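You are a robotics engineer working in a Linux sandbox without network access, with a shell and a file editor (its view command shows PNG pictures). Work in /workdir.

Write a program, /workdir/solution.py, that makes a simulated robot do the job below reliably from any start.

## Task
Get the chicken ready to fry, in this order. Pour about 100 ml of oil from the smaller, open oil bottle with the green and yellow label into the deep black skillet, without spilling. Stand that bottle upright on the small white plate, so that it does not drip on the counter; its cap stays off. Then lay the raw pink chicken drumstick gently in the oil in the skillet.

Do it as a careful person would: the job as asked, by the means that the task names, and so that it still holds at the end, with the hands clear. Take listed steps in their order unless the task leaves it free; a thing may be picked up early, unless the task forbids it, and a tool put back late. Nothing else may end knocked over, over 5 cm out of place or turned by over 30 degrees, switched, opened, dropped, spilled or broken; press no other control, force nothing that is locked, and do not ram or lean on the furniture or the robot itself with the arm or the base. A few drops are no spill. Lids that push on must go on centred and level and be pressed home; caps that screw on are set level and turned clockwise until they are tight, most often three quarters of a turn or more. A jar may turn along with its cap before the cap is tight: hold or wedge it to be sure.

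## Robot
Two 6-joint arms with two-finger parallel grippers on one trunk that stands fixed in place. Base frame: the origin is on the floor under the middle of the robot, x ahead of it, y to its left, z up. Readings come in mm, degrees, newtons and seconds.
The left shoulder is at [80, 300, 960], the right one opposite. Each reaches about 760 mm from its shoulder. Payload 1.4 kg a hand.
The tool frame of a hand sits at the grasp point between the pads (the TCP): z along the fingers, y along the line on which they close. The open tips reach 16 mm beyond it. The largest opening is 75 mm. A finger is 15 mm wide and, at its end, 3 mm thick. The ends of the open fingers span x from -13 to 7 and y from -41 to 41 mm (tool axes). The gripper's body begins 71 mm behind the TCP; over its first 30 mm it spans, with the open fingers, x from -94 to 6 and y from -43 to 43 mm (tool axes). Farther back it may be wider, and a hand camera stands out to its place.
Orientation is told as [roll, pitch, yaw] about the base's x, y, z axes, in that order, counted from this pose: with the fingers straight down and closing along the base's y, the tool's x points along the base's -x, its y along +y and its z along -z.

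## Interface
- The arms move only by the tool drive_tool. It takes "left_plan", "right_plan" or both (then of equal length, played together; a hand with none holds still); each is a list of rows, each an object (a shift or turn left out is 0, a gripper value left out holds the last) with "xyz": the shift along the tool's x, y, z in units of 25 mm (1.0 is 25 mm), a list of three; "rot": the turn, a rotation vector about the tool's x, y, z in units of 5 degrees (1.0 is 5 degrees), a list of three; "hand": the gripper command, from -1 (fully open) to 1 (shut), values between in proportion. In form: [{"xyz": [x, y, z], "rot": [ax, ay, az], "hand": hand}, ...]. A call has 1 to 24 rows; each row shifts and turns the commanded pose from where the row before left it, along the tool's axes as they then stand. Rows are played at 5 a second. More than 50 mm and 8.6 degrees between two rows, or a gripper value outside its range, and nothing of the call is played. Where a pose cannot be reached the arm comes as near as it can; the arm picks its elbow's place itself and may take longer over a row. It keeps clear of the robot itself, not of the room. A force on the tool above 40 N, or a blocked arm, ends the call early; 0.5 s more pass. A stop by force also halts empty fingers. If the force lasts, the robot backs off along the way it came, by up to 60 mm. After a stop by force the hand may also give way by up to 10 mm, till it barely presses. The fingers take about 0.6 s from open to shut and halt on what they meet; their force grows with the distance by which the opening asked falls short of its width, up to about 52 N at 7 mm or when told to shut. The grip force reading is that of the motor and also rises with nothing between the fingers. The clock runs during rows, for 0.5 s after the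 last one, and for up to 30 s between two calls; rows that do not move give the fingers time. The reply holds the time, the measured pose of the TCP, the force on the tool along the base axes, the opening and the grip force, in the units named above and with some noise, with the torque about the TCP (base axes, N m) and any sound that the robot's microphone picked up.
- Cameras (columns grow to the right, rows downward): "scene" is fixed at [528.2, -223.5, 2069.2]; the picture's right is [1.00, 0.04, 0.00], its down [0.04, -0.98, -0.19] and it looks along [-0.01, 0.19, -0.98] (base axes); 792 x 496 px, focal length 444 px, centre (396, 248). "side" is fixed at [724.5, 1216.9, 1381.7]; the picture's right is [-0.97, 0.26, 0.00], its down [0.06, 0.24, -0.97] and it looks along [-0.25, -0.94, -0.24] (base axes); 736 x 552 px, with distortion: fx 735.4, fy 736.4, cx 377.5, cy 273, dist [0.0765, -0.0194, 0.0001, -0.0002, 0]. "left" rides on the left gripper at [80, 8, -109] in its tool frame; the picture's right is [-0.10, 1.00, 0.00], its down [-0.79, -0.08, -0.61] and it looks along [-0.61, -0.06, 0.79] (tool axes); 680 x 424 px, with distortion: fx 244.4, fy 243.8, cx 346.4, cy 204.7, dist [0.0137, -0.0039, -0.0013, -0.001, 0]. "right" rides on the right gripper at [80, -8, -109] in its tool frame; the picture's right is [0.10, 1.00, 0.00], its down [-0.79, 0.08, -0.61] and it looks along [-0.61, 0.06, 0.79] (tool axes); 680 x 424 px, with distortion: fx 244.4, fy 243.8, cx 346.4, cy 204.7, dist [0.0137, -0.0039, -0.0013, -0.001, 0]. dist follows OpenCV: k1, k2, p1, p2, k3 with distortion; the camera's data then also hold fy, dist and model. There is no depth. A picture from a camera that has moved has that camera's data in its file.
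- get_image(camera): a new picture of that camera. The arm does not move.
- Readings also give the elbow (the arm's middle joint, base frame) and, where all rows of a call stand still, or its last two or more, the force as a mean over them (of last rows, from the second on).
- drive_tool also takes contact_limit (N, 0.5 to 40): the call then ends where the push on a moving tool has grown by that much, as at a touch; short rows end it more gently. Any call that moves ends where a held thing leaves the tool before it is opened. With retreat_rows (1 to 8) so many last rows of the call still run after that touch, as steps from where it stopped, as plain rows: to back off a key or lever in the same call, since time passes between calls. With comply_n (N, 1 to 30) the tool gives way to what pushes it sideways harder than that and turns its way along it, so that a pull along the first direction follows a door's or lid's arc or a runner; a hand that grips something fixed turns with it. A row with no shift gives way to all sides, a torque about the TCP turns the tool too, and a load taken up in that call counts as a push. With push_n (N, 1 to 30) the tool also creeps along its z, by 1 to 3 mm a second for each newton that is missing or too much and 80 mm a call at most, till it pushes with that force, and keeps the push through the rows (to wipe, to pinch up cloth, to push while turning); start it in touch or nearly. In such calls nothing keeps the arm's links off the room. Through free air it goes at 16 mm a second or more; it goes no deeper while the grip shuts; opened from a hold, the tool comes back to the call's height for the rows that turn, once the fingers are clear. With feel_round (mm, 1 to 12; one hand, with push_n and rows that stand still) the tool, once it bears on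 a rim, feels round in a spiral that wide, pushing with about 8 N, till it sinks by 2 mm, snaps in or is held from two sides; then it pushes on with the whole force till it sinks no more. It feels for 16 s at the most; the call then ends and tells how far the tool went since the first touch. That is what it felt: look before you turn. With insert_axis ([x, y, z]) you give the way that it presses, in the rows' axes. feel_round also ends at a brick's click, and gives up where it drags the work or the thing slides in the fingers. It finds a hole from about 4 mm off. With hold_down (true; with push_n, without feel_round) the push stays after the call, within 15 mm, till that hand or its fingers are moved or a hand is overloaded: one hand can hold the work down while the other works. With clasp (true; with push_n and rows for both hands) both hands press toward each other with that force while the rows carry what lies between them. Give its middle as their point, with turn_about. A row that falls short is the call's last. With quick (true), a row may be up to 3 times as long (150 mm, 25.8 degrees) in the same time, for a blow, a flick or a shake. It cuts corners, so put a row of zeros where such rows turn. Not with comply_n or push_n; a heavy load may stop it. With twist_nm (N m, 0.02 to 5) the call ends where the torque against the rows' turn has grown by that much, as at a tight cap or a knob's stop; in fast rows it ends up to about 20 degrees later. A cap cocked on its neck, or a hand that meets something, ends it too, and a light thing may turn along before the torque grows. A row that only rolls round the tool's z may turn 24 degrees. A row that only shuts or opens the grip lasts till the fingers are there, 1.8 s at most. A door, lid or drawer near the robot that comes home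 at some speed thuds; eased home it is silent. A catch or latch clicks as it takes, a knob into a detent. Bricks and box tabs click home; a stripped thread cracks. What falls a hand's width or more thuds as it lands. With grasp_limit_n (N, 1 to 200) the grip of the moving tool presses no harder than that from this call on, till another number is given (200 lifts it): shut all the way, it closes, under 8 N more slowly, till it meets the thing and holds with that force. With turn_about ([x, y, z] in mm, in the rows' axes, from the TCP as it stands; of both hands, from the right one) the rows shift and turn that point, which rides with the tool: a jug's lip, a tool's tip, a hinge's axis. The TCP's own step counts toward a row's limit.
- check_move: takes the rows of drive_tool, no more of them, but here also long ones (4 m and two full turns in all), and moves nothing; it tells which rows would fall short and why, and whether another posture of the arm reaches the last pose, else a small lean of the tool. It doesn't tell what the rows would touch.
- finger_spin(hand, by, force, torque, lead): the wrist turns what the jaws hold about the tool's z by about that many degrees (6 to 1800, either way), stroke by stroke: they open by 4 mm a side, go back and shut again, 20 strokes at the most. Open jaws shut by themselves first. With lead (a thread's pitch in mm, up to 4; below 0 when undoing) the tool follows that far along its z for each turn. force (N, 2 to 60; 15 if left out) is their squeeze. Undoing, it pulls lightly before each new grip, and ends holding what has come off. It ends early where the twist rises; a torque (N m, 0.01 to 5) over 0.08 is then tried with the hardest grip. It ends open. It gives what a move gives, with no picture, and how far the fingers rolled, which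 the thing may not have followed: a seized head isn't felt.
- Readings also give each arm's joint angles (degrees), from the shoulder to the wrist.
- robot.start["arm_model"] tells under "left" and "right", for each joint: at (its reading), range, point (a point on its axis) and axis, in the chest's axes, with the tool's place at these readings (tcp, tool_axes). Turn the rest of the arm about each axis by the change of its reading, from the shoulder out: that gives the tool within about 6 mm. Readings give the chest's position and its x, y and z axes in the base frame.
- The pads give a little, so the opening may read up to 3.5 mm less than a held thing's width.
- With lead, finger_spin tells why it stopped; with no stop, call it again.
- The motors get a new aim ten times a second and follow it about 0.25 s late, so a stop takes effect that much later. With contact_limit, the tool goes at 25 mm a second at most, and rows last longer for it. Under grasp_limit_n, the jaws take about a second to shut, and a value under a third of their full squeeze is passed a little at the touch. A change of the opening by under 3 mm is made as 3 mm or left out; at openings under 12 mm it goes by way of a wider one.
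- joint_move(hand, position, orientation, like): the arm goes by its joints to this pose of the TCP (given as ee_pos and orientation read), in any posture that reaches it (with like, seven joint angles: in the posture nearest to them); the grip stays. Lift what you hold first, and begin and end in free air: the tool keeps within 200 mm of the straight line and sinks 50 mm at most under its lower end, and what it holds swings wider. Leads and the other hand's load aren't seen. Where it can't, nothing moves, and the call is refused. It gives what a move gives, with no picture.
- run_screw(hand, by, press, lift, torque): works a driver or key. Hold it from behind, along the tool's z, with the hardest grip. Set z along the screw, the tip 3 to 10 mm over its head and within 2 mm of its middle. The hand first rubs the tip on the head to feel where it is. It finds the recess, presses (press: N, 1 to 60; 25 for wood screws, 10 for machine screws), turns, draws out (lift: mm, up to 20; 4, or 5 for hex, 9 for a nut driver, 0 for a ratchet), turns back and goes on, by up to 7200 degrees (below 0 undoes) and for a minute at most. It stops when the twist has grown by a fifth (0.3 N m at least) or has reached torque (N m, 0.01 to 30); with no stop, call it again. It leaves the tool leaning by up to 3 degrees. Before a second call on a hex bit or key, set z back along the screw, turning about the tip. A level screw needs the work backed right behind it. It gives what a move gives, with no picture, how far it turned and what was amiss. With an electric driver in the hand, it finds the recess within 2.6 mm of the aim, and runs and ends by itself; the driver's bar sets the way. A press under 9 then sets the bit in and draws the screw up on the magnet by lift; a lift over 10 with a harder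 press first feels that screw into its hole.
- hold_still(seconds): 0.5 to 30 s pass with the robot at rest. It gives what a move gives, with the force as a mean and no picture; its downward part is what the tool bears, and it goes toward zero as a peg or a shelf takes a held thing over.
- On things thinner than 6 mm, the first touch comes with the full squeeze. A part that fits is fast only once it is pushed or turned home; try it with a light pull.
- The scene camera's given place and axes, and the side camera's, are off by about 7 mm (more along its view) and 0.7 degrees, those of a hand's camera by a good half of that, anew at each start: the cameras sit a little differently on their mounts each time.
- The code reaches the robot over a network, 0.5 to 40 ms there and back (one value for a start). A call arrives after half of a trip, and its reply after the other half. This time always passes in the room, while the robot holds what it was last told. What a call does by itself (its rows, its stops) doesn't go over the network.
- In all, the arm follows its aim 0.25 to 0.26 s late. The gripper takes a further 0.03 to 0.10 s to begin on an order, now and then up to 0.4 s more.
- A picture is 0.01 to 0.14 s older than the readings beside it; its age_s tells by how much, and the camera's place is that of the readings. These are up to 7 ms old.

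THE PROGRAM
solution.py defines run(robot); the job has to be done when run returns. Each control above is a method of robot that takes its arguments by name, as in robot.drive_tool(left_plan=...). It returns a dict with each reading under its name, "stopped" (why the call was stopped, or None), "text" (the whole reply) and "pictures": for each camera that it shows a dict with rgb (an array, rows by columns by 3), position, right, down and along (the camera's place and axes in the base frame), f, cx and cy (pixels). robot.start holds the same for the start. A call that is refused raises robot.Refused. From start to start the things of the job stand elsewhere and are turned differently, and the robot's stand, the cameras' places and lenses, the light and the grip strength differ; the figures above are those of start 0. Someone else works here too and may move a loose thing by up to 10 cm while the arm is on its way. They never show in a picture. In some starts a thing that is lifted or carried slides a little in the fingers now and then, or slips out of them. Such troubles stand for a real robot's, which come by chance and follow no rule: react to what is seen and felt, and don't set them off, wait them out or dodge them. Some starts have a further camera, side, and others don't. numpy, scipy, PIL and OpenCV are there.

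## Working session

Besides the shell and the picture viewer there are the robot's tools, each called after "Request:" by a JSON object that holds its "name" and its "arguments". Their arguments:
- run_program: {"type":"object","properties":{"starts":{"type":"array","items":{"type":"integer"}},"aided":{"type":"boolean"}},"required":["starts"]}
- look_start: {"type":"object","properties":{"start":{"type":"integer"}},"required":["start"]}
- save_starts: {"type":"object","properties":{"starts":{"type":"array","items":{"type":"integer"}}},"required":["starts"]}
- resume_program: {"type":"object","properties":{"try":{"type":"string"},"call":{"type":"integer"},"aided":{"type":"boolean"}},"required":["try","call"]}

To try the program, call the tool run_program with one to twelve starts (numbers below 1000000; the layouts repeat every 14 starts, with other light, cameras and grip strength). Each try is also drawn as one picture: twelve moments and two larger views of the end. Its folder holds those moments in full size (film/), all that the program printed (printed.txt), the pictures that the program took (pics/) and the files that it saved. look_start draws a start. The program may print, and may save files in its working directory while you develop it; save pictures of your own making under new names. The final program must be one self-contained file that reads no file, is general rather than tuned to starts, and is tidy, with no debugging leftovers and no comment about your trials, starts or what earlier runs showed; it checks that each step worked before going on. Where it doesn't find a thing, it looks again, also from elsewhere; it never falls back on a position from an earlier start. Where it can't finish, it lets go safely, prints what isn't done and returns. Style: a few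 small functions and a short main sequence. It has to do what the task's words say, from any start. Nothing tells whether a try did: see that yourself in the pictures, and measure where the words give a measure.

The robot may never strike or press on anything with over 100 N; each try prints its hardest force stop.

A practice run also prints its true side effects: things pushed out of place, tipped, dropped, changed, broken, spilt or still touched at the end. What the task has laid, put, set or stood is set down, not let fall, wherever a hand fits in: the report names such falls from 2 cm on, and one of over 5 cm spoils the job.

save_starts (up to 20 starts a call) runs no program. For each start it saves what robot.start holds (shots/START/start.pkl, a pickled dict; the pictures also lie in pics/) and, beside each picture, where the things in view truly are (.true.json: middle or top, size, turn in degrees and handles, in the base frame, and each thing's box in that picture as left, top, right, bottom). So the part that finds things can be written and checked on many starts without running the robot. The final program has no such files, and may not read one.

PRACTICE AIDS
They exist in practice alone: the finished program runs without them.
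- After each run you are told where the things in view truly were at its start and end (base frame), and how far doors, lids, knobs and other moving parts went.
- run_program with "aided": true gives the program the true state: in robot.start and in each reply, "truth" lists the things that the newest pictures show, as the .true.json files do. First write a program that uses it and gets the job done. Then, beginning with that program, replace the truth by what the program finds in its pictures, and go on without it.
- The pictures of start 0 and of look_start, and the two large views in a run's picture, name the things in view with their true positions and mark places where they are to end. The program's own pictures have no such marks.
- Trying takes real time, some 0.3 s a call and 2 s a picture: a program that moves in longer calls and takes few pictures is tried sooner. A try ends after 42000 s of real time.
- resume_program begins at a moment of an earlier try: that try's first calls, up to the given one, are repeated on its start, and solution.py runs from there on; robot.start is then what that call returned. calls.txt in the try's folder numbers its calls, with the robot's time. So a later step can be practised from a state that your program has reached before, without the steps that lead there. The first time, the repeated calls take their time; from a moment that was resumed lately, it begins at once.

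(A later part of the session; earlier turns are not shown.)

```bash
cd /workdir; cat > dev/mont.py <<'E'
import sys,cv2,numpy as np
# usage: mont.py out cols width files...   (file may end with :x0,y0,x1,y1 for a crop)
out,cols,w=sys.argv[1],int(sys.argv[2]),int(sys.argv[3])
ims=[]
for f in sys.argv[4:]:
    c=None
    if ':' in f: f,c=f.split(':'); c=list(map(int,c.split(',')))
    im=cv2.imread(f)
    if c: im=im[c[1]:c[3],c[0]:c[2]]
    im=cv2.resize(im,(w,int(im.shape[0]*w/im.shape[1])),interpolation=cv2.INTER_AREA if w<im.shape[1] else cv2.INTER_CUBIC)
    p=f.split('/'); lab=(p[1]+' ' if len(p)>2 else '')+p[-1][:-4]
    cv2.putText(im,lab,(2,11),cv2.FONT_HERSHEY_SIMPLEX,0.38,(255,0,255),1)
    ims.append(im)
rows=[]
for i in range(0,len(ims),cols):
    r=ims[i:i+cols]; h=max(a.shape[0] for a in r)
    r=[np.pad(a,((0,h-a.shape[0]),(0,0),(0,0))) for a in r]
    r+= [np.zeros((h,w,3),np.uint8)]*(cols-len(r))
    rows.append(np.hstack(r))
cv2.imwrite(out,np.vstack(rows))
E
python3 dev/mont.py dev/a.png 3 660 runs/002_start5/pics/05*.png
```

```text
(no output)
```

View /workdir/dev/a.png

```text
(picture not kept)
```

```bash
cd /workdir; cat > dev/kin.py <<'E'
import numpy as np
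from scipy.spatial.transform import Rotation as Rot
DOWN=np.diag([-1.,1,-1])
def turn(axis,deg):
    a=np.asarray(axis,float); return Rot.from_rotvec(a/np.linalg.norm(a)*np.radians(deg)).as_matrix()
def from_rpy(o): return Rot.from_euler('xyz',o,degrees=True).as_matrix()@DOWN
def to_rpy(R): return Rot.from_matrix(R@DOWN).as_euler('xyz',degrees=True)
def fk(m,q,chest=np.array([0,0,960.])):
    R=np.eye(3);t=np.zeros(3);pts=[]
    for i in range(7):
        p=np.array(m['point'][i]);pts.append(R@p+t+chest)
        if i==2: continue
        r=turn(m['axis'][i],q[i]-m['at'][i])
        t=t+R@(p-r@p);R=R@r
    return R@m['tcp']+t+chest,R@np.array(m['tool_axes']).T,np.array(pts)
if __name__=='__main__':
    import pickle
    np.set_printoptions(precision=2,suppress=True,linewidth=200)
    m=pickle.load(open('shots/0/start.pkl','rb'))['arm_model']
    p,R,_=fk(m['right'],[-9.5, -35.6, 0.0, 127.7, 18.9, 81.1, -3.0]);print(p,to_rpy(R))
    for s in [0,1,11,12]:
      m=pickle.load(open(f'shots/{s}/start.pkl','rb'))['arm_model']
      for h in m:
        p,R,pts=fk(m[h],[0,0,0,90,0,90,0]);print(s,h,p,R.ravel(),pts.ravel())
E
python3 dev/kin.py
```

```text
[ 379.95 -329.75 1099.15] [  1.05 -69.27  -1.1 ]
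0 left [ 565.27  299.98 1240.07] [ 0.  0.  1.  0.  1. -0. -1. -0.  0.] [  60.    300.    919.1    80.    299.93  960.     80.    299.93  960.     79.95  299.99 1223.99  325.    299.95 1284.05  399.01  300.01 1323.5   434.31  299.99 1284.05]
0 right [ 565.36 -299.99 1240.11] [ 0. -0.  1.  0.  1.  0. -1. -0.  0.] [  60.   -300.    919.1    80.   -299.93  960.     80.   -299.93  960.     79.98 -300.   1224.04  324.97 -299.94 1284.04  398.98 -299.99 1323.54  434.27 -300.02 1284.05]
1 left [ 565.26  299.99 1239.89] [-0.  0.  1. -0.  1. -0. -1.  0. -0.] [  60.    300.    919.1    80.    300.03  960.     80.    300.03  960.     80.02  299.96 1224.04  325.02  300.02 1283.95  398.95  299.98 1323.44  434.34  300.04 1283.9 ]
1 right [ 565.29 -300.   1239.97] [ 0.  0.  1. -0.  1.  0. -1. -0.  0.] [  60.   -300.    919.1    80.04 -299.96  960.     80.04 -299.96  960.     80.07 -299.97 1223.99  325.04 -299.9  1283.97  399.04 -299.99 1323.51  434.34 -299.97 1283.92]
11 left [ 565.27  299.97 1240.08] [ 0.  0.  1. -0.  1. -0. -1. -0.  0.] [  60.    300.    919.1    80.04  299.98  960.     80.04  299.98  960.     80.    300.02 1223.97  324.95  299.99 1284.05  398.99  300.   1323.6   434.25  299.97 1284.04]
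11 right [ 565.37 -299.96 1239.98] [-0. -0.  1. -0.  1.  0. -1. -0. -0.] [  60.   -300.    919.1    80.   -299.96  960.     80.   -299.96  960.     80.05 -299.94 1224.04  325.04 -300.   1284.02  399.11 -300.02 1323.47  434.34 -300.02 1283.99]
12 left [ 565.32  299.97 1240.05] [-0.  0.  1. -0.  1. -0. -1. -0. -0.] [  60.    300.    919.1    80.    300.02  960.     80.    300.02  960.     79.98  299.93 1224.04  325.    299.94 1284.05  399.08  299.98 1323.5   434.3   299.95 1284.02]
12 right [ 565.41 -299.95 1239.98] [-0. -0.  1.  0.  1.  0. -1.  0. -0.] [  60.   -300.    919.1    79.97 -299.96  960.     79.97 -299.96  960.     79.95 -299.98 1224.02  325.04 -299.98 1284.01  399.11 -299.98 1323.53  434.36 -300.   1284.  ]
```

```bash
cd /workdir; cat > dev/lib0.py <<'E'
import numpy as np, cv2, pickle
from scipy.spatial.transform import Rotation as Rot
np.set_printoptions(precision=1,suppress=True,linewidth=200)
X,Y,Z=np.eye(3)
DOWN=np.diag([-1.,1,-1])
SIDE={'left':1,'right':-1}
def turn(axis,deg):
    a=np.asarray(axis,float); return Rot.from_rotvec(a/np.linalg.norm(a)*np.radians(deg)).as_matrix()
def from_rpy(o): return Rot.from_euler('xyz',o,degrees=True).as_matrix()@DOWN
def to_rpy(R): return Rot.from_matrix(R@DOWN).as_euler('xyz',degrees=True)
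def rotvec(R): return Rot.from_matrix(R).as_rotvec(degrees=True)
def hand_axes(yaw,dip): return turn(Z,yaw)@turn(Y,dip-90)@DOWN
# q: yaw, shoulder, elbow, wrist pitch, wrist yaw, roll
def fk(side,q):
    R=turn(Z,q[0]); p=np.array([60,300*side,960.])+R@[20,0,0]
    R=R@turn(Y,q[1]); p=p+R@[0,0,264]
    R=R@turn(Y,q[2]); p=p+R@[-60,0,245]
    R=R@turn(Y,q[3]); p=p+R@[0,0,74]
    R=R@turn(X,q[4])@turn(Z,q[5]); return p+R@[44,0,166.3],R
def ik(side,p,R):
    w=p-R@[44,0,166.3]-[60,300*side,960]
    yaw=np.degrees(np.arctan2(w[1],w[0]))
    L=turn(Z,-yaw)@R
    s=np.arctan2(L[0,2],L[2,2]); s+=2*np.pi*(s<-1)
    a=np.degrees(np.arcsin(-L[1,2])); r=np.degrees(np.arctan2(L[1,0],L[1,1]))
    u,v=np.hypot(w[0],w[1])-20-74*np.sin(s),w[2]-74*np.cos(s)
    l2=np.hypot(60,245); c=(u*u+v*v-264**2-l2**2)/(2*264*l2)
    if abs(c)>1: return None
    e=np.arccos(c); sh=np.arctan2(u,v)-np.arctan2(l2*np.sin(e),264+l2*c)
    e+=np.arctan2(60,245)
    return np.array([yaw,*np.degrees([sh,e,s-sh-e]),a,r])
class Arm:
    def __init__(s,robot,name):
        s.robot,s.name,s.side=robot,name,SIDE[name]; s.read(robot.start); s.cp,s.cR=s.p,s.R
    def read(s,r):
        n=s.name; s.r=r
        s.p=np.array(r[n+'_ee_pos']); s.R=from_rpy(r[n+'_orientation']); s.w=r[n+'_grip_width']; s.f=np.array(r[n+'_contact_force'])
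    def show(s,t):
        r=s.r;n=s.name
        print(t,r['time'],s.p,'cmd-read',s.cp-s.p,rotvec(s.cR@s.R.T),'F',r.get(n+'_mean force',s.f),r[n+'_moment'],'w',s.w,r[n+'_grasp_force'],r[n+'_joint angles'],r['stopped'],[l for l in r['text'].split('\n') if not l.startswith(('left_','right_','time','chest')) and 'joints allow' not in l])
    def drive(s,rows,**k):
        r=s.robot.drive_tool(**{s.name+'_plan':rows},**k); s.read(r)
        if r['stopped'] or 'out of reach' in r['text']: s.show('!!'); s.cp,s.cR=s.p,s.R
        return r
    def follow(s,poses,**k):
        dp,dR=s.cp-s.p,s.cR@s.R.T; rows=[]
        for p,R in poses:
            p,R=p+dp,dR@R
            rows.append({'xyz':(s.cR.T@(p-s.cp)/25).tolist(),'rot':(rotvec(s.cR.T@R)/5).tolist()}); s.cp,s.cR=p,R
        for i in range(0,len(rows),24):
            r=s.drive(rows[i:i+24],**k)
            if r['stopped']: break
        return r
    def line(s,p,R=None,step=20,ang=6,**k):
        R=s.R if R is None else R; p=np.array(p,float); v=rotvec(R@s.R.T)
        n=int(max(np.linalg.norm(p-s.p)/step,np.linalg.norm(v)/ang))+1
        return s.follow([(s.p+(p-s.p)*t,Rot.from_rotvec(v*t,degrees=True).as_matrix()@s.R) for t in np.arange(1,n+1)/n],**k)
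    def swing(s,p,R):
        a,b=ik(s.side,s.p,s.R),ik(s.side,np.array(p,float),R); print('swing',a,b)
        n=int(np.abs(b-a).sum()/7)+1
        return s.follow([fk(s.side,a+(b-a)*t) for t in np.arange(1,n+1)/n])
LOG=[]
def snap(robot,cam,tag='',**k):
    r=robot.get_image(camera=cam); p=r['pictures'][cam]
    LOG.append(dict(cam=cam,tag=tag,pic=p,truth=r.get('truth'),**k)); pickle.dump(LOG,open('log.pkl','wb'))
    return p
def true(r,n): return [t for t in r['truth'] if t['name']==n][0]
E
cat dev/lib0.py - > solution.py <<'E'
def run(robot):
    A=Arm(robot,'right'); b=np.array(true(robot.start,'oil bottle')['centre']); b[2]=915
    A.line([A.p[0]-10,A.p[1],1025]); A.show('up')
    yaw=np.degrees(np.arctan2(b[1]+300,b[0]-60)); d=turn(Z,yaw)@X
    R=hand_axes(yaw,20)
    A.swing(b-d*130+Z*150,R); A.show('far'); snap(robot,'right',p=A.p,R=A.R)
    A.line(b-d*100+Z*105,R); A.show('mid'); snap(robot,'right',p=A.p,R=A.R)
    A.line(b-d*60+Z*95,R); A.show('near'); snap(robot,'right',p=A.p,R=A.R);snap(robot,'side');snap(robot,'scene')
E
```

```text
(no output)
```

Request:
{"name": "run_program", "arguments": {"starts": [8,1], "aided": true}}

```text
start 8: the program ran to its end; ended at 10 s after 9 calls; force stops 0; side effects: none; picture: runs/003_start8/film.png
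truly, at the start (base frame, mm): oil bottle middle [565.0, -79.0, 1031.0], turned 0.0 degrees; deep skillet middle [691.0, 89.0, 962.0], turned 0.0 degrees; side plate middle [532.0, -345.0, 925.0], turned 28.0 degrees; chicken drumstick middle [532.0, 387.0, 938.0], turned 0.0 degrees; chicken tray middle [550.0, 430.0, 929.0], turned 90.0 degrees; right baking cupboard drawer middle [587.0, -358.0, 783.0], slid to 0.0 (shut 0.0, open 360.0); right pan cupboard drawer middle [587.0, 420.0, 783.0], slid to 0.0 (shut 0.0, open 360.0); biscuit middle [448.0, 635.0, 931.0]; sour cream tub middle [550.0, -600.0, 954.0], turned 0.0 degrees; lid middle [550.0, -600.0, 991.0], turned 0.0 degrees; left baking cupboard drawer middle [587.0, 17.0, 783.0], slid to 0.0 (shut 0.0, open 360.0); biscuit middle [567.0, 631.0, 931.0]
truly, at the end (base frame, mm): oil bottle middle [565.0, -79.0, 1031.0], turned 0.0 degrees; deep skillet middle [691.0, 89.0, 962.0], turned 0.0 degrees; side plate middle [532.0, -345.0, 925.0], turned 28.0 degrees; chicken drumstick middle [532.0, 387.0, 938.0], turned 0.0 degrees; left baking cupboard drawer middle [587.0, 17.0, 783.0], slid to 0.0 (shut 0.0, open 360.0); chicken tray middle [550.0, 430.0, 929.0], turned 90.0 degrees; right pan cupboard drawer middle [587.0, 420.0, 783.0], slid to 0.0 (shut 0.0, open 360.0); right baking cupboard drawer middle [587.0, -358.0, 783.0], slid to 0.0 (shut 0.0, open 360.0); wooden spoon middle [840.0, -250.0, 923.0], turned -177.0 degrees; biscuit middle [448.0, 635.0, 931.0]; potato masher middle [830.0, -360.0, 945.0], turned 176.0 degrees; biscuit middle [567.0, 631.0, 931.0]
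truly, parts that move: right baking cupboard drawer slides from 0 (shut) to 360 (open) mm: 0 at the start, 0 to 0 on the way, 0 at the end; right pan cupboard drawer slides from 0 (shut) to 360 (open) mm: 0 at the start, 0 to 0 on the way, 0 at the end; left baking cupboard drawer slides from 0 (shut) to 360 (open) mm: 0 at the start, 0 to 0 on the way, 0 at the end
up 2.2 [ 295.  -302.7 1021. ] cmd-read [1.5 0.3 4. ] [ 0.  -0.6  0. ] F [-3.1 -0.7 -4.1] [0.01, -0.03, 0.05] w 75.0 0.1 [-0.3, 2.4, 0.0, 92.9, 85.1, 90.3, -0.4] None []
swing [-0.4  2.4 92.8 85.1  0.3 -0.5] [ 23.6 -13.2 123.4  -0.3   0.    0. ]
far 7.3 [ 448.1 -134.4 1068.2] cmd-read [-0.7  3.6  0.8] [ 0.  -0.4  0.3] F [5.  1.3 2.8] [0.0, 0.13, -0.05] w 75.0 0.1 [23.0, -13.2, 0.0, 122.9, 0.0, 89.8, -0.2] None []
mid 8.4 [ 472.3 -116.8 1026.2] cmd-read [ 0.4  1.3 -5.4] [-0.2  0.6  0.1] F [-2.1 -2.3  0.7] [-0.05, -0.01, 0.06] w 75.0 0.0 [24.1, -4.8, 0.0, 126.3, -12.5, 90.3, -0.1] None []
near 9.5 [ 507.6 -103.3 1004.8] cmd-read [ 2.8  1.5 -0.2] [ 0.2 -0.1  0. ] F [-4.9 -1.4 -1.5] [-0.02, -0.08, -0.03] w 75.0 0.1 [23.7, 5.4, 0.0, 119.7, -14.3, 90.0, -0.1] None []

start 1: the program ran to its end; ended at 11 s after 10 calls; force stops 0; side effects: none; picture: runs/003_start1/film.png
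truly, at the start (base frame, mm): oil bottle middle [525.0, -205.0, 1031.0], turned -9.0 degrees; deep skillet middle [641.0, -11.0, 962.0], turned 0.0 degrees; side plate middle [482.0, -403.0, 925.0], turned -167.0 degrees; chicken drumstick middle [482.0, 287.0, 938.0], turned 0.0 degrees; chicken tray middle [500.0, 330.0, 929.0], turned 90.0 degrees; biscuit middle [398.0, 535.0, 931.0]; biscuit middle [517.0, 531.0, 931.0]; right pan cupboard drawer middle [537.0, 320.0, 783.0], slid to 0.0 (shut 0.0, open 360.0); lid middle [500.0, -700.0, 991.0], turned 0.0 degrees; biscuit middle [398.0, 630.0, 931.0]; sour cream tub middle [500.0, -700.0, 954.0], turned 0.0 degrees; right baking cupboard drawer middle [537.0, -458.0, 783.0], slid to 0.0 (shut 0.0, open 360.0); biscuit middle [514.0, 628.0, 931.0]; baking sheet middle [462.0, 678.0, 926.0], turned -1.0 degrees
truly, at the end (base frame, mm): oil bottle middle [525.0, -205.0, 1031.0], turned -9.0 degrees; deep skillet middle [641.0, -11.0, 962.0], turned 0.0 degrees; side plate middle [482.0, -403.0, 925.0], turned -167.0 degrees; chicken drumstick middle [482.0, 287.0, 938.0], turned 0.0 degrees; chicken tray middle [500.0, 330.0, 929.0], turned 90.0 degrees; biscuit middle [398.0, 535.0, 931.0]; left baking cupboard drawer middle [537.0, -83.0, 783.0], slid to 0.0 (shut 0.0, open 360.0); biscuit middle [517.0, 531.0, 931.0]; right pan cupboard drawer middle [537.0, 320.0, 783.0], slid to 0.0 (shut 0.0, open 360.0); right baking cupboard drawer middle [537.0, -458.0, 783.0], slid to 0.0 (shut 0.0, open 360.0); wooden spoon middle [790.0, -350.0, 923.0], turned -177.0 degrees; biscuit middle [398.0, 630.0, 931.0]; biscuit middle [514.0, 628.0, 931.0]; potato masher middle [780.0, -460.0, 945.0], turned 176.0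 degrees; baking sheet middle [462.0, 678.0, 926.0], turned -1.0 degrees
truly, parts that move: right pan cupboard drawer slides from 0 (shut) to 360 (open) mm: 0 at the start, 0 to 0 on the way, 0 at the end; right baking cupboard drawer slides from 0 (shut) to 360 (open) mm: 0 at the start, 0 to 0 on the way, 0 at the end; left baking cupboard drawer slides from 0 (shut) to 360 (open) mm: 0 at the start, 0 to 0 on the way, 0 at the end
up 0.8 [ 228.4 -460.  1025.6] cmd-read [-1.  -0.6 -0.6] [-0.3 -0.4  0. ] F [ 3.5 -1.3  2.9] [0.04, 0.04, -0.04] w 75.0 0.0 [-37.3, 0.0, 0.0, 94.3, 86.3, 89.7, -36.9] None []
swing [-37.2  -0.   94.3  86.3  -0.3 -36.9] [ 11.5 -31.6 134.5   7.1  -0.   -0. ]
far 8.6 [ 396.3 -232.4 1066. ] cmd-read [ 0.3  0.8 -1.6] [ 0.2 -0.6  0.1] F [ 2.6 -0.1  2.4] [-0.01, 0.06, 0.06] w 75.0 0.0 [11.5, -31.8, 0.0, 134.1, 8.0, 90.2, -0.4] None []
mid 9.7 [ 427.4 -224.9 1022.8] cmd-read [-0.   0.7 -4.4] [0.2 0.1 0.2] F [-1.2 -0.5  3.1] [-0.07, 0.17, 0.01] w 75.0 0.1 [11.6, -22.8, 0.0, 140.3, -8.2, 90.2, -0.1] None []
near 10.9 [ 462.9 -216.8 1001.7] cmd-read [3.3 0.5 3.9] [ 0.3 -0.7  0.3] F [-4.  -1.1 -0.4] [-0.08, 0.08, 0.0] w 75.0 0.2 [11.8, -11.6, 0.0, 136.4, -14.0, 90.3, 0.2] None []
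```

```bash
cd /workdir; ls runs/003_start8 runs/003_start8/pics; python3 dev/mont.py dev/a.png 3 660 $(ls runs/003_start8/pics/0*right.png | tail -3) $(ls runs/003_start1/pics/0*right.png | tail -3) $(ls runs/003_start8/pics/0*side.png | tail -1):100,100,560,400 $(ls runs/003_start1/pics/0*side.png | tail -1):50,120,510,420 $(ls runs/003_start1/pics/0*scene.png | tail -1):250,200,500,363
```

```text
runs/003_start8:
calls.txt
film
film.png
log.pkl
pics
printed.txt
solution.py

runs/003_start8/pics:
000_left.json
000_left.png
000_right.json
000_right.png
000_scene.json
000_scene.png
000_side.json
000_side.png
004_right.json
004_right.png
006_right.json
006_right.png
008_right.json
008_right.png
009_side.json
009_side.png
010_scene.json
010_scene.png
```

View /workdir/dev/a.png

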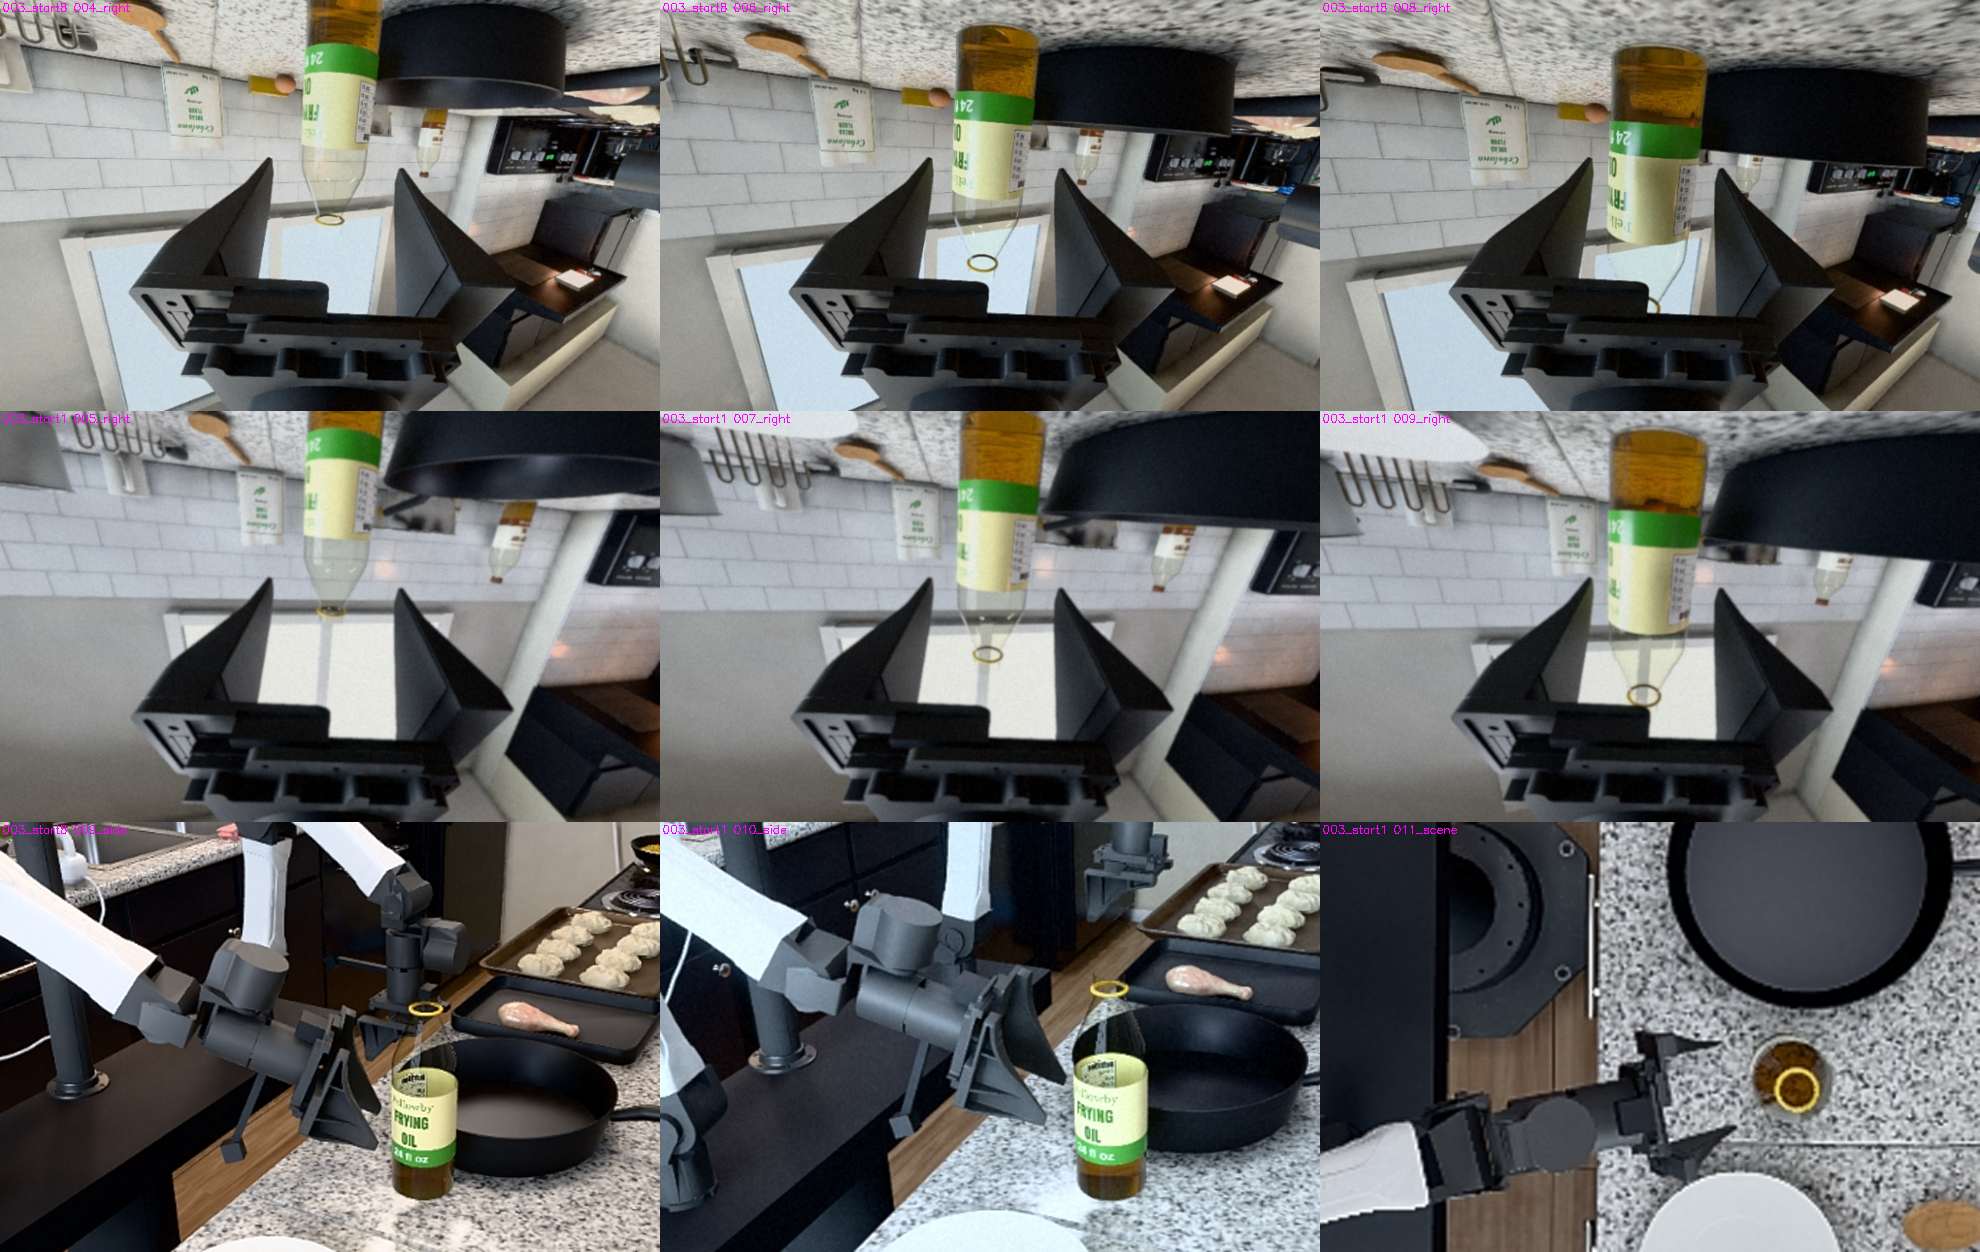

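```bash
cd /workdir; cat runs/003_start1/calls.txt | tail -3; cat dev/lib0.py - > solution.py <<'E'
def run(robot):
    A=Arm(robot,'right'); L=Arm(robot,'left'); b=np.array([525,-205,915.]); s=np.array([545.5,-11,915])
    yaw=np.degrees(np.arctan2(b[1]+300,b[0]-60)); d=turn(Z,yaw)@X; n=np.cross(Z,d)
    R=hand_axes(yaw,20)
    A.line(b-d*25+Z*92+n*1.5,R,step=8); A.show('in'); snap(robot,'right',p=A.p,R=A.R)
    A.line(b+d*6+Z*92+n*1.5,R,step=5); A.show('in'); snap(robot,'right',p=A.p,R=A.R)
    A.drive([{'hand':1},{},{}],grasp_limit_n=25); A.show('grip'); snap(robot,'right',p=A.p,R=A.R); snap(robot,'side')
    A.line(A.p+Z*60,R,step=8); A.show('lift'); snap(robot,'right',p=A.p,R=A.R); snap(robot,'side')
    print(true(LOG[-1],'oil bottle'))
    L.swing([440,210,1130],hand_axes(-50,55)); L.show('L')
    def pose(t):
        T=turn(d,-t); m=s-n*25; m[2]=1070
        p=m-T@Z*141; p[2]=1070
        return p,T@R
    A.line(*pose(30),step=10,ang=4)
    t0=30
    for t in [60,70,74,77,79,81,83,85,87]:
        A.follow([pose(a) for a in np.linspace(t0,t,int((t-t0)/2)+2)[1:]]); t0=t
        A.read(robot.hold_still(seconds=3)); A.show('t%d'%t)
        for c in ['right','left','scene','side']: snap(robot,c,'t%d'%t,p=A.p,R=A.R)
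        print(true(LOG[-1],'oil bottle'))
    A.follow([pose(a) for a in np.linspace(t0,30,15)[1:]])
    A.line(A.p,R)
    for c in ['right','left','scene','side']: snap(robot,c,'end',p=A.p,R=A.R)
E
```

```text
8 10.9 s get_image
9 10.9 s get_image
10 10.9 s get_image
```

Request:
{"name": "resume_program", "arguments": {"try": "003_start1", "call": 10, "aided": true}}

```text
start 1: the program ran to its end; ended at 76 s after 72 calls; force stops 0; side effects: oil is still touched; picture: runs/004_start1/film.png
truly, at the start (base frame, mm): oil bottle middle [525.0, -205.0, 1031.0], turned -9.0 degrees; deep skillet middle [641.0, -11.0, 962.0], turned 0.0 degrees; side plate middle [482.0, -403.0, 925.0], turned -167.0 degrees; chicken drumstick middle [482.0, 287.0, 938.0], turned 0.0 degrees; chicken tray middle [500.0, 330.0, 929.0], turned 90.0 degrees; biscuit middle [398.0, 535.0, 931.0]; biscuit middle [517.0, 531.0, 931.0]; right pan cupboard drawer middle [537.0, 320.0, 783.0], slid to 0.0 (shut 0.0, open 360.0); lid middle [500.0, -700.0, 991.0], turned 0.0 degrees; biscuit middle [398.0, 630.0, 931.0]; sour cream tub middle [500.0, -700.0, 954.0], turned 0.0 degrees; right baking cupboard drawer middle [537.0, -458.0, 783.0], slid to 0.0 (shut 0.0, open 360.0); biscuit middle [514.0, 628.0, 931.0]; baking sheet middle [462.0, 678.0, 926.0], turned -1.0 degrees
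truly, at the end (base frame, mm): oil bottle middle [573.0, -137.0, 1076.0], turned 20.0 degrees; deep skillet middle [639.0, 14.0, 962.0], turned -5.0 degrees; side plate middle [482.0, -403.0, 925.0], turned -167.0 degrees; chicken drumstick middle [482.0, 287.0, 938.0], turned 0.0 degrees; chicken tray middle [500.0, 330.0, 929.0], turned 90.0 degrees; left baking cupboard drawer middle [537.0, -83.0, 783.0], slid to 0.0 (shut 0.0, open 360.0); wooden spoon middle [790.0, -350.0, 923.0], turned -177.0 degrees; egg middle [907.0, -122.0, 935.0], turned -25.0 degrees; right pan cupboard drawer middle [537.0, 320.0, 783.0], slid to 0.0 (shut 0.0, open 360.0); biscuit middle [398.0, 535.0, 931.0]; biscuit middle [517.0, 531.0, 931.0]; potato masher middle [780.0, -460.0, 945.0], turned 176.0 degrees; right baking cupboard drawer middle [537.0, -458.0, 783.0], slid to 0.0 (shut 0.0, open 360.0)
truly, parts that move: right pan cupboard drawer slides from 0 (shut) to 360 (open) mm: 0 at the start, 0 to 0 on the way, 0 at the end; right baking cupboard drawer slides from 0 (shut) to 360 (open) mm: 0 at the start, 0 to 0 on the way, 0 at the end; left baking cupboard drawer slides from 0 (shut) to 360 (open) mm: 0 at the start, 0 to 0 on the way, 0 at the end
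1] w 64.0 25.4 [28.6, 18.6, 0.0, 107.6, -27.8, 125.9, -66.2] None []
{'name': 'oil bottle', 'centre': [574.0, -153.0, 1080.0], 'size': [70.0, 70.0, 233.0], 'yaw': 13.0, 'tilt': 69, 'foot_top_z': [1002.0, 1159.0]}
t74 43.3 [ 578.2 -168.1 1071.3] cmd-read [ 0.4 -3.7 14.9] [ 0.3 -3.2 -0.7] F [-0.17, 0.18, -0.77] [0.11, 0.12, -0.02] w 64.0 24.3 [28.6, 19.4, 0.0, 108.5, -31.3, 126.5, -71.2] None []
{'name': 'oil bottle', 'centre': [574.0, -156.0, 1082.0], 'size': [70.0, 70.0, 233.0], 'yaw': 12.0, 'tilt': 73, 'foot_top_z': [1010.0, 1153.0]}
t77 47.9 [ 578.4 -171.  1069. ] cmd-read [ 0.  -2.8 15.9] [ 0.3 -3.3 -0.6] F [0.45, 0.71, -0.98] [0.12, 0.1, 0.0] w 64.0 23.9 [28.3, 19.8, 0.0, 109.7, -33.7, 126.3, -74.3] None []
{'name': 'oil bottle', 'centre': [574.0, -159.0, 1079.0], 'size': [70.0, 70.0, 233.0], 'yaw': 12.0, 'tilt': 75, 'foot_top_z': [1012.0, 1146.0]}
t79 52.4 [ 578.2 -171.9 1070.8] cmd-read [ 0.  -2.  15.1] [ 0.3 -3.  -0.5] F [-0.12, 0.23, -0.88] [0.08, 0.1, 0.0] w 64.0 23.7 [28.4, 20.1, 0.0, 110.4, -36.2, 126.5, -77.1] None []
{'name': 'oil bottle', 'centre': [574.0, -160.0, 1081.0], 'size': [70.0, 70.0, 233.0], 'yaw': 12.0, 'tilt': 78, 'foot_top_z': [1018.0, 1143.0]}
t81 57.0 [ 578.2 -172.3 1070.3] cmd-read [ 0.2 -1.6 14.8] [ 0.1 -3.  -0.4] F [-1.09, -0.52, -1.61] [0.14, 0.02, -0.05] w 64.0 24.0 [28.4, 20.4, 0.0, 110.8, -37.4, 126.6, -79.0] None []
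{'name': 'oil bottle', 'centre': [574.0, -161.0, 1080.0], 'size': [70.0, 70.0, 233.0], 'yaw': 12.0, 'tilt': 79, 'foot_top_z': [1020.0, 1140.0]}
t83 61.5 [ 578.8 -172.7 1070.1] cmd-read [-0.1 -1.5 14.7] [ 0.3 -2.9 -0.5] F [-0.09, 0.58, -0.83] [0.08, 0.07, -0.07] w 64.0 24.2 [28.3, 21.0, 0.0, 111.5, -39.7, 126.5, -81.9] None []
{'name': 'oil bottle', 'centre': [574.0, -161.0, 1079.0], 'size': [70.0, 70.0, 233.0], 'yaw': 11.0, 'tilt': 82, 'foot_top_z': [1024.0, 1134.0]}
t85 66.1 [ 579.1 -173.4 1069. ] cmd-read [-0.6 -1.2 15.7] [ 0.5 -3.2 -0.3] F [0.27, 0.72, -0.82] [0.09, 0.08, -0.01] w 64.0 23.6 [28.3, 21.6, 0.0, 111.8, -41.1, 126.8, -84.3] None []
{'name': 'oil bottle', 'centre': [574.0, -162.0, 1078.0], 'size': [70.0, 70.0, 233.0], 'yaw': 11.0, 'tilt': 84, 'foot_top_z': [1026.0, 1129.0]}
t87 70.7 [ 578.7 -173.1 1070.2] cmd-read [-0.6 -1.6 15.5] [ 0.6 -3.2 -0.3] F [-0.01, 0.31, -0.98] [0.03, 0.09, 0.0] w 64.0 24.0 [28.3, 21.9, 0.0, 112.3, -42.8, 126.8, -86.3] None []
{'name': 'oil bottle', 'centre': [574.0, -162.0, 1079.0], 'size': [70.0, 70.0, 233.0], 'yaw': 11.0, 'tilt': 85, 'foot_top_z': [1031.0, 1127.0]}
```

```bash
cd /workdir; head -9 runs/004_start1/printed.txt | cut -c1-250; R=runs/004_start1/pics; ls $R | grep png | tr '\n' ' '; python3 dev/mont.py dev/a.png 4 480 $(ls $R/*right.png | tail -14)  $(ls $R/*side.png | tail -10 | head -1) $(ls $R/*side.png | tail -3 | head -1)
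```

```text
in 12.4 [ 498.8 -208.5 1006.8] cmd-read [ 1.4 -0.   0.2] [-0.3  0.1 -0.3] F [-3.7 -0.2 -0.4] [-0.02, 0.07, 0.0] w 75.0 0.0 [11.7, -3.7, 0.0, 129.2, -15.6, 89.9, 0.2] None []
in 14.4 [ 532.1 -203.6 1011.6] cmd-read [-0.1  1.2 -4.4] [-0.3  0.6  0.1] F [-3.8 -0.9 -0.6] [0.0, -0.01, -0.05] w 75.0 0.1 [11.7, 3.1, 0.0, 121.6, -15.2, 90.5, 0.1] None []
grip 16.3 [ 533.  -204.1 1012.6] cmd-read [-1.   1.7 -5.4] [-0.   0.6  0.3] F [-2.62, -0.79, -0.15] [0.01, -0.06, -0.01] w 64.7 22.3 [11.8, 3.3, 0.0, 121.3, -15.1, 90.9, -0.1] None []
lift 18.5 [ 524.3 -204.3 1035.4] cmd-read [ 7.7  1.9 31.8] [ 1.  -5.5 -0.1] F [-1.2 -0.3 -5.3] [-0.06, -0.11, -0.01] w 64.5 20.9 [11.4, 2.0, 0.0, 111.5, 2.6, 89.4, 0.0] None []
{'name': 'oil bottle', 'centre': [530.0, -199.0, 1051.0], 'size': [70.0, 70.0, 233.0], 'yaw': 19.0, 'tilt': 3, 'foot_top_z': [933.0, 1170.0]}
swing [-0.4  4.9 87.3 86.6  0.3  0.5] [-7.4 19.1 48.8 84.8 22.8 37. ]
L 22.6 [ 441.5  212.5 1132.6] cmd-read [-1.5 -2.5 -2.6] [-0.1  0.8 -0.9] F [-5.7  1.3 -6.6] [0.03, -0.13, 0.09] w 75.0 0.1 [7.2, 18.7, 0.0, 49.0, 84.2, 67.7, -36.5] None []
t60 33.3 [ 579.8 -147.7 1079.8] cmd-read [ 1.  -4.3 15.8] [ 0.2 -3.2 -1.2] F [-0.48, 0.45, -0.94] [0.12, 0.14, 0.04] w 64.0 24.3 [29.4, 18.1, 0.0, 102.2, -20.1, 124.2, -54.0] None []
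{'name': 'oil bottle', 'centre': [577.0, -135.0, 1093.0], 'size': [70.0, 70.0, 233.0], 'yaw': 15.0, 'tilt': 58, 'foot_top_z': [999.0, 1187.0]}
012_scene.png 014_right.png 016_right.png 019_right.png 020_side.png 022_right.png 023_side.png 030_right.png 031_left.png 032_scene.png 033_side.png 037_right.png 038_left.png 039_scene.png 040_side.png 043_right.png 044_left.png 045_scene.png 046_side.png 049_right.png 050_left.png 051_scene.png 052_side.png 055_right.png 056_left.png 057_scene.png 058_side.png 061_right.png 062_left.png 063_scene.png 064_side.png 067_right.png 068_left.png 069_scene.png 070_side.png 073_right.png 074_left.png 075_scene.png 076_side.png 079_right.png 080_left.png 081_scene.png 082_side.png 086_right.png 087_left.png 088_scene.png 089_side.png 
```

View /workdir/dev/a.png

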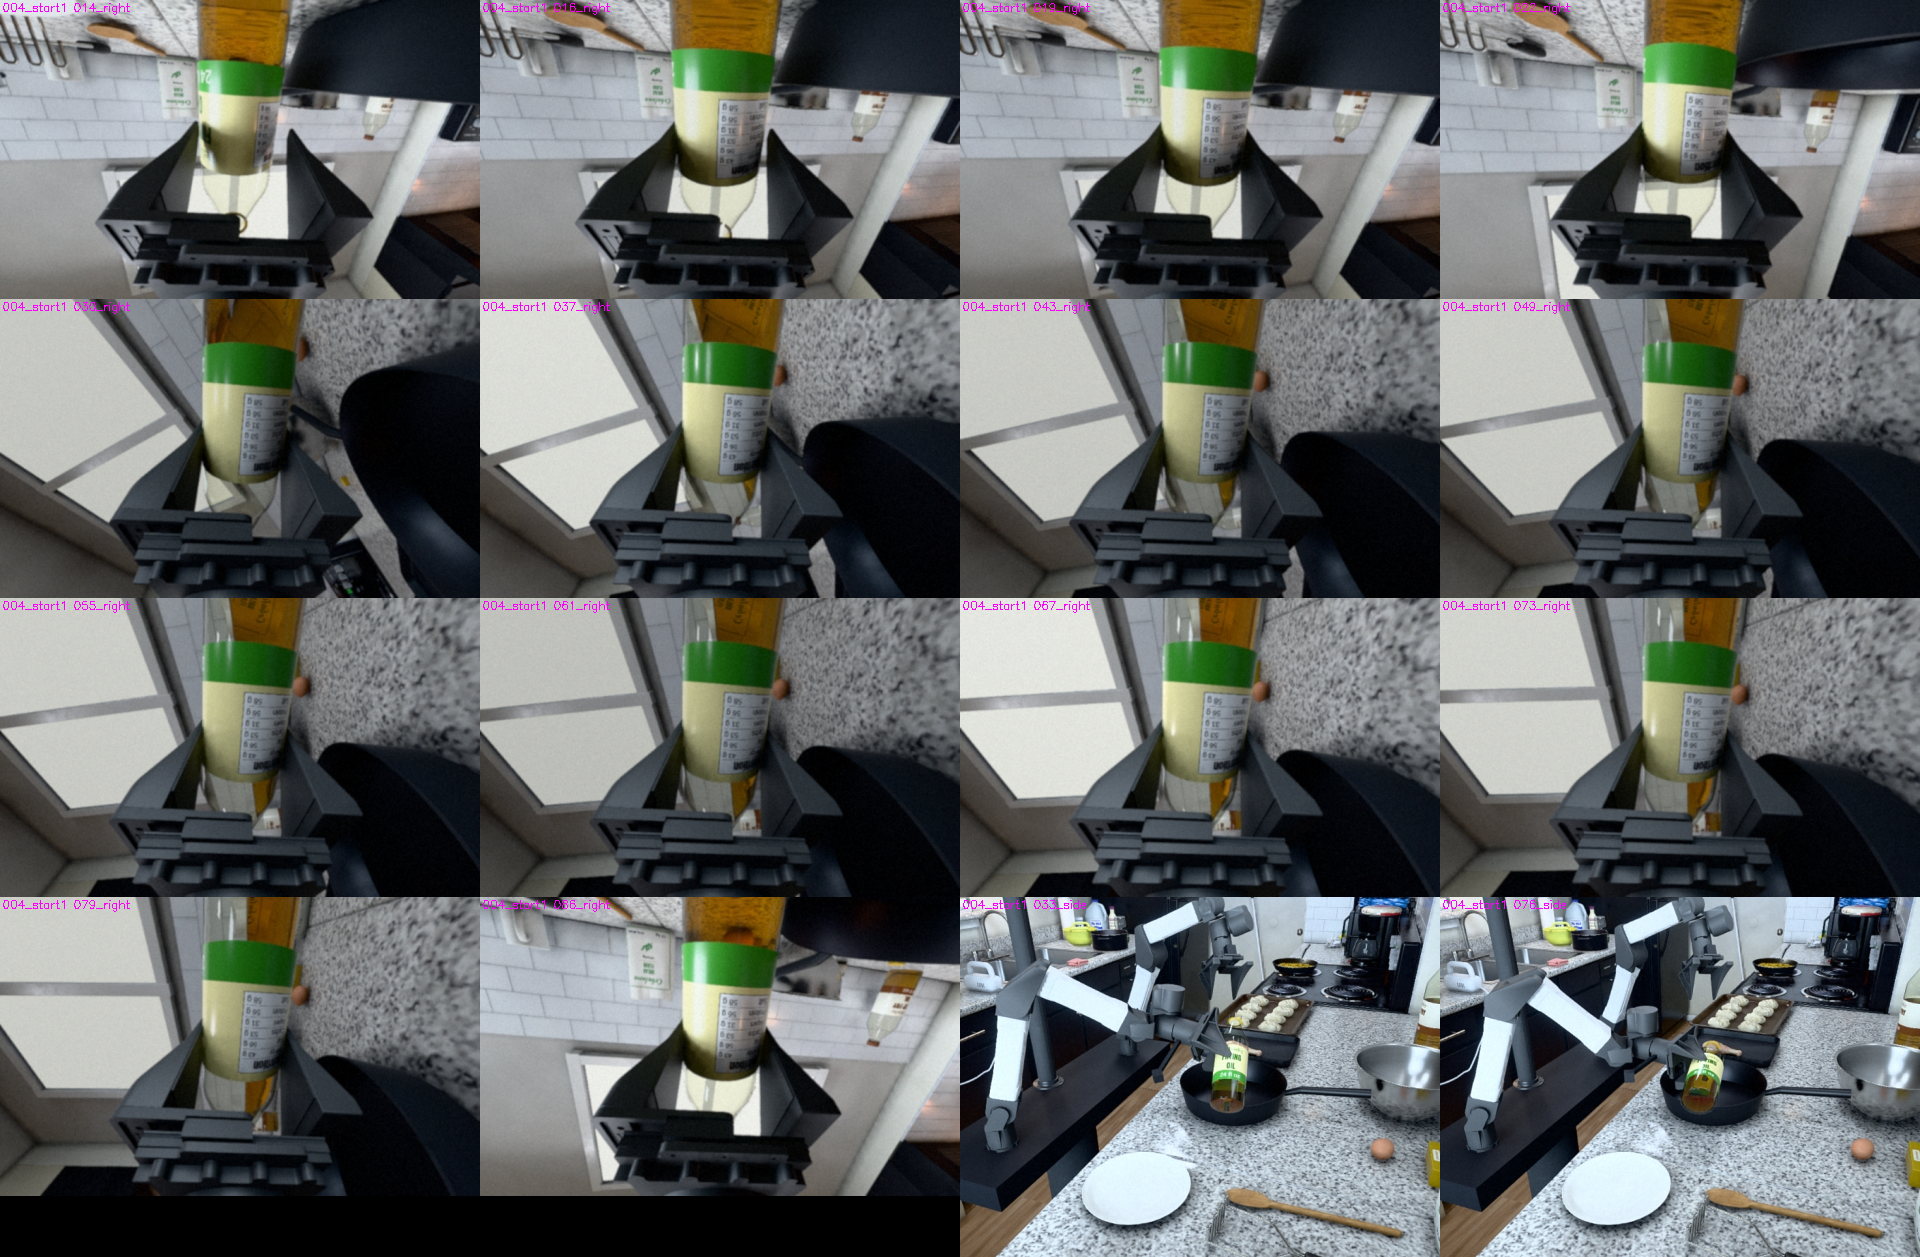

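```bash
cd /workdir; R=runs/004_start1/pics; python3 dev/mont.py dev/a.png 5 390 $(for f in $(ls $R/*left.png | tail -5); do echo $f:130,0,560,270; done) $(for f in $(ls $R/*scene.png | tail -5); do echo $f:350,140,520,340; done) 
```

```text
(no output)
```

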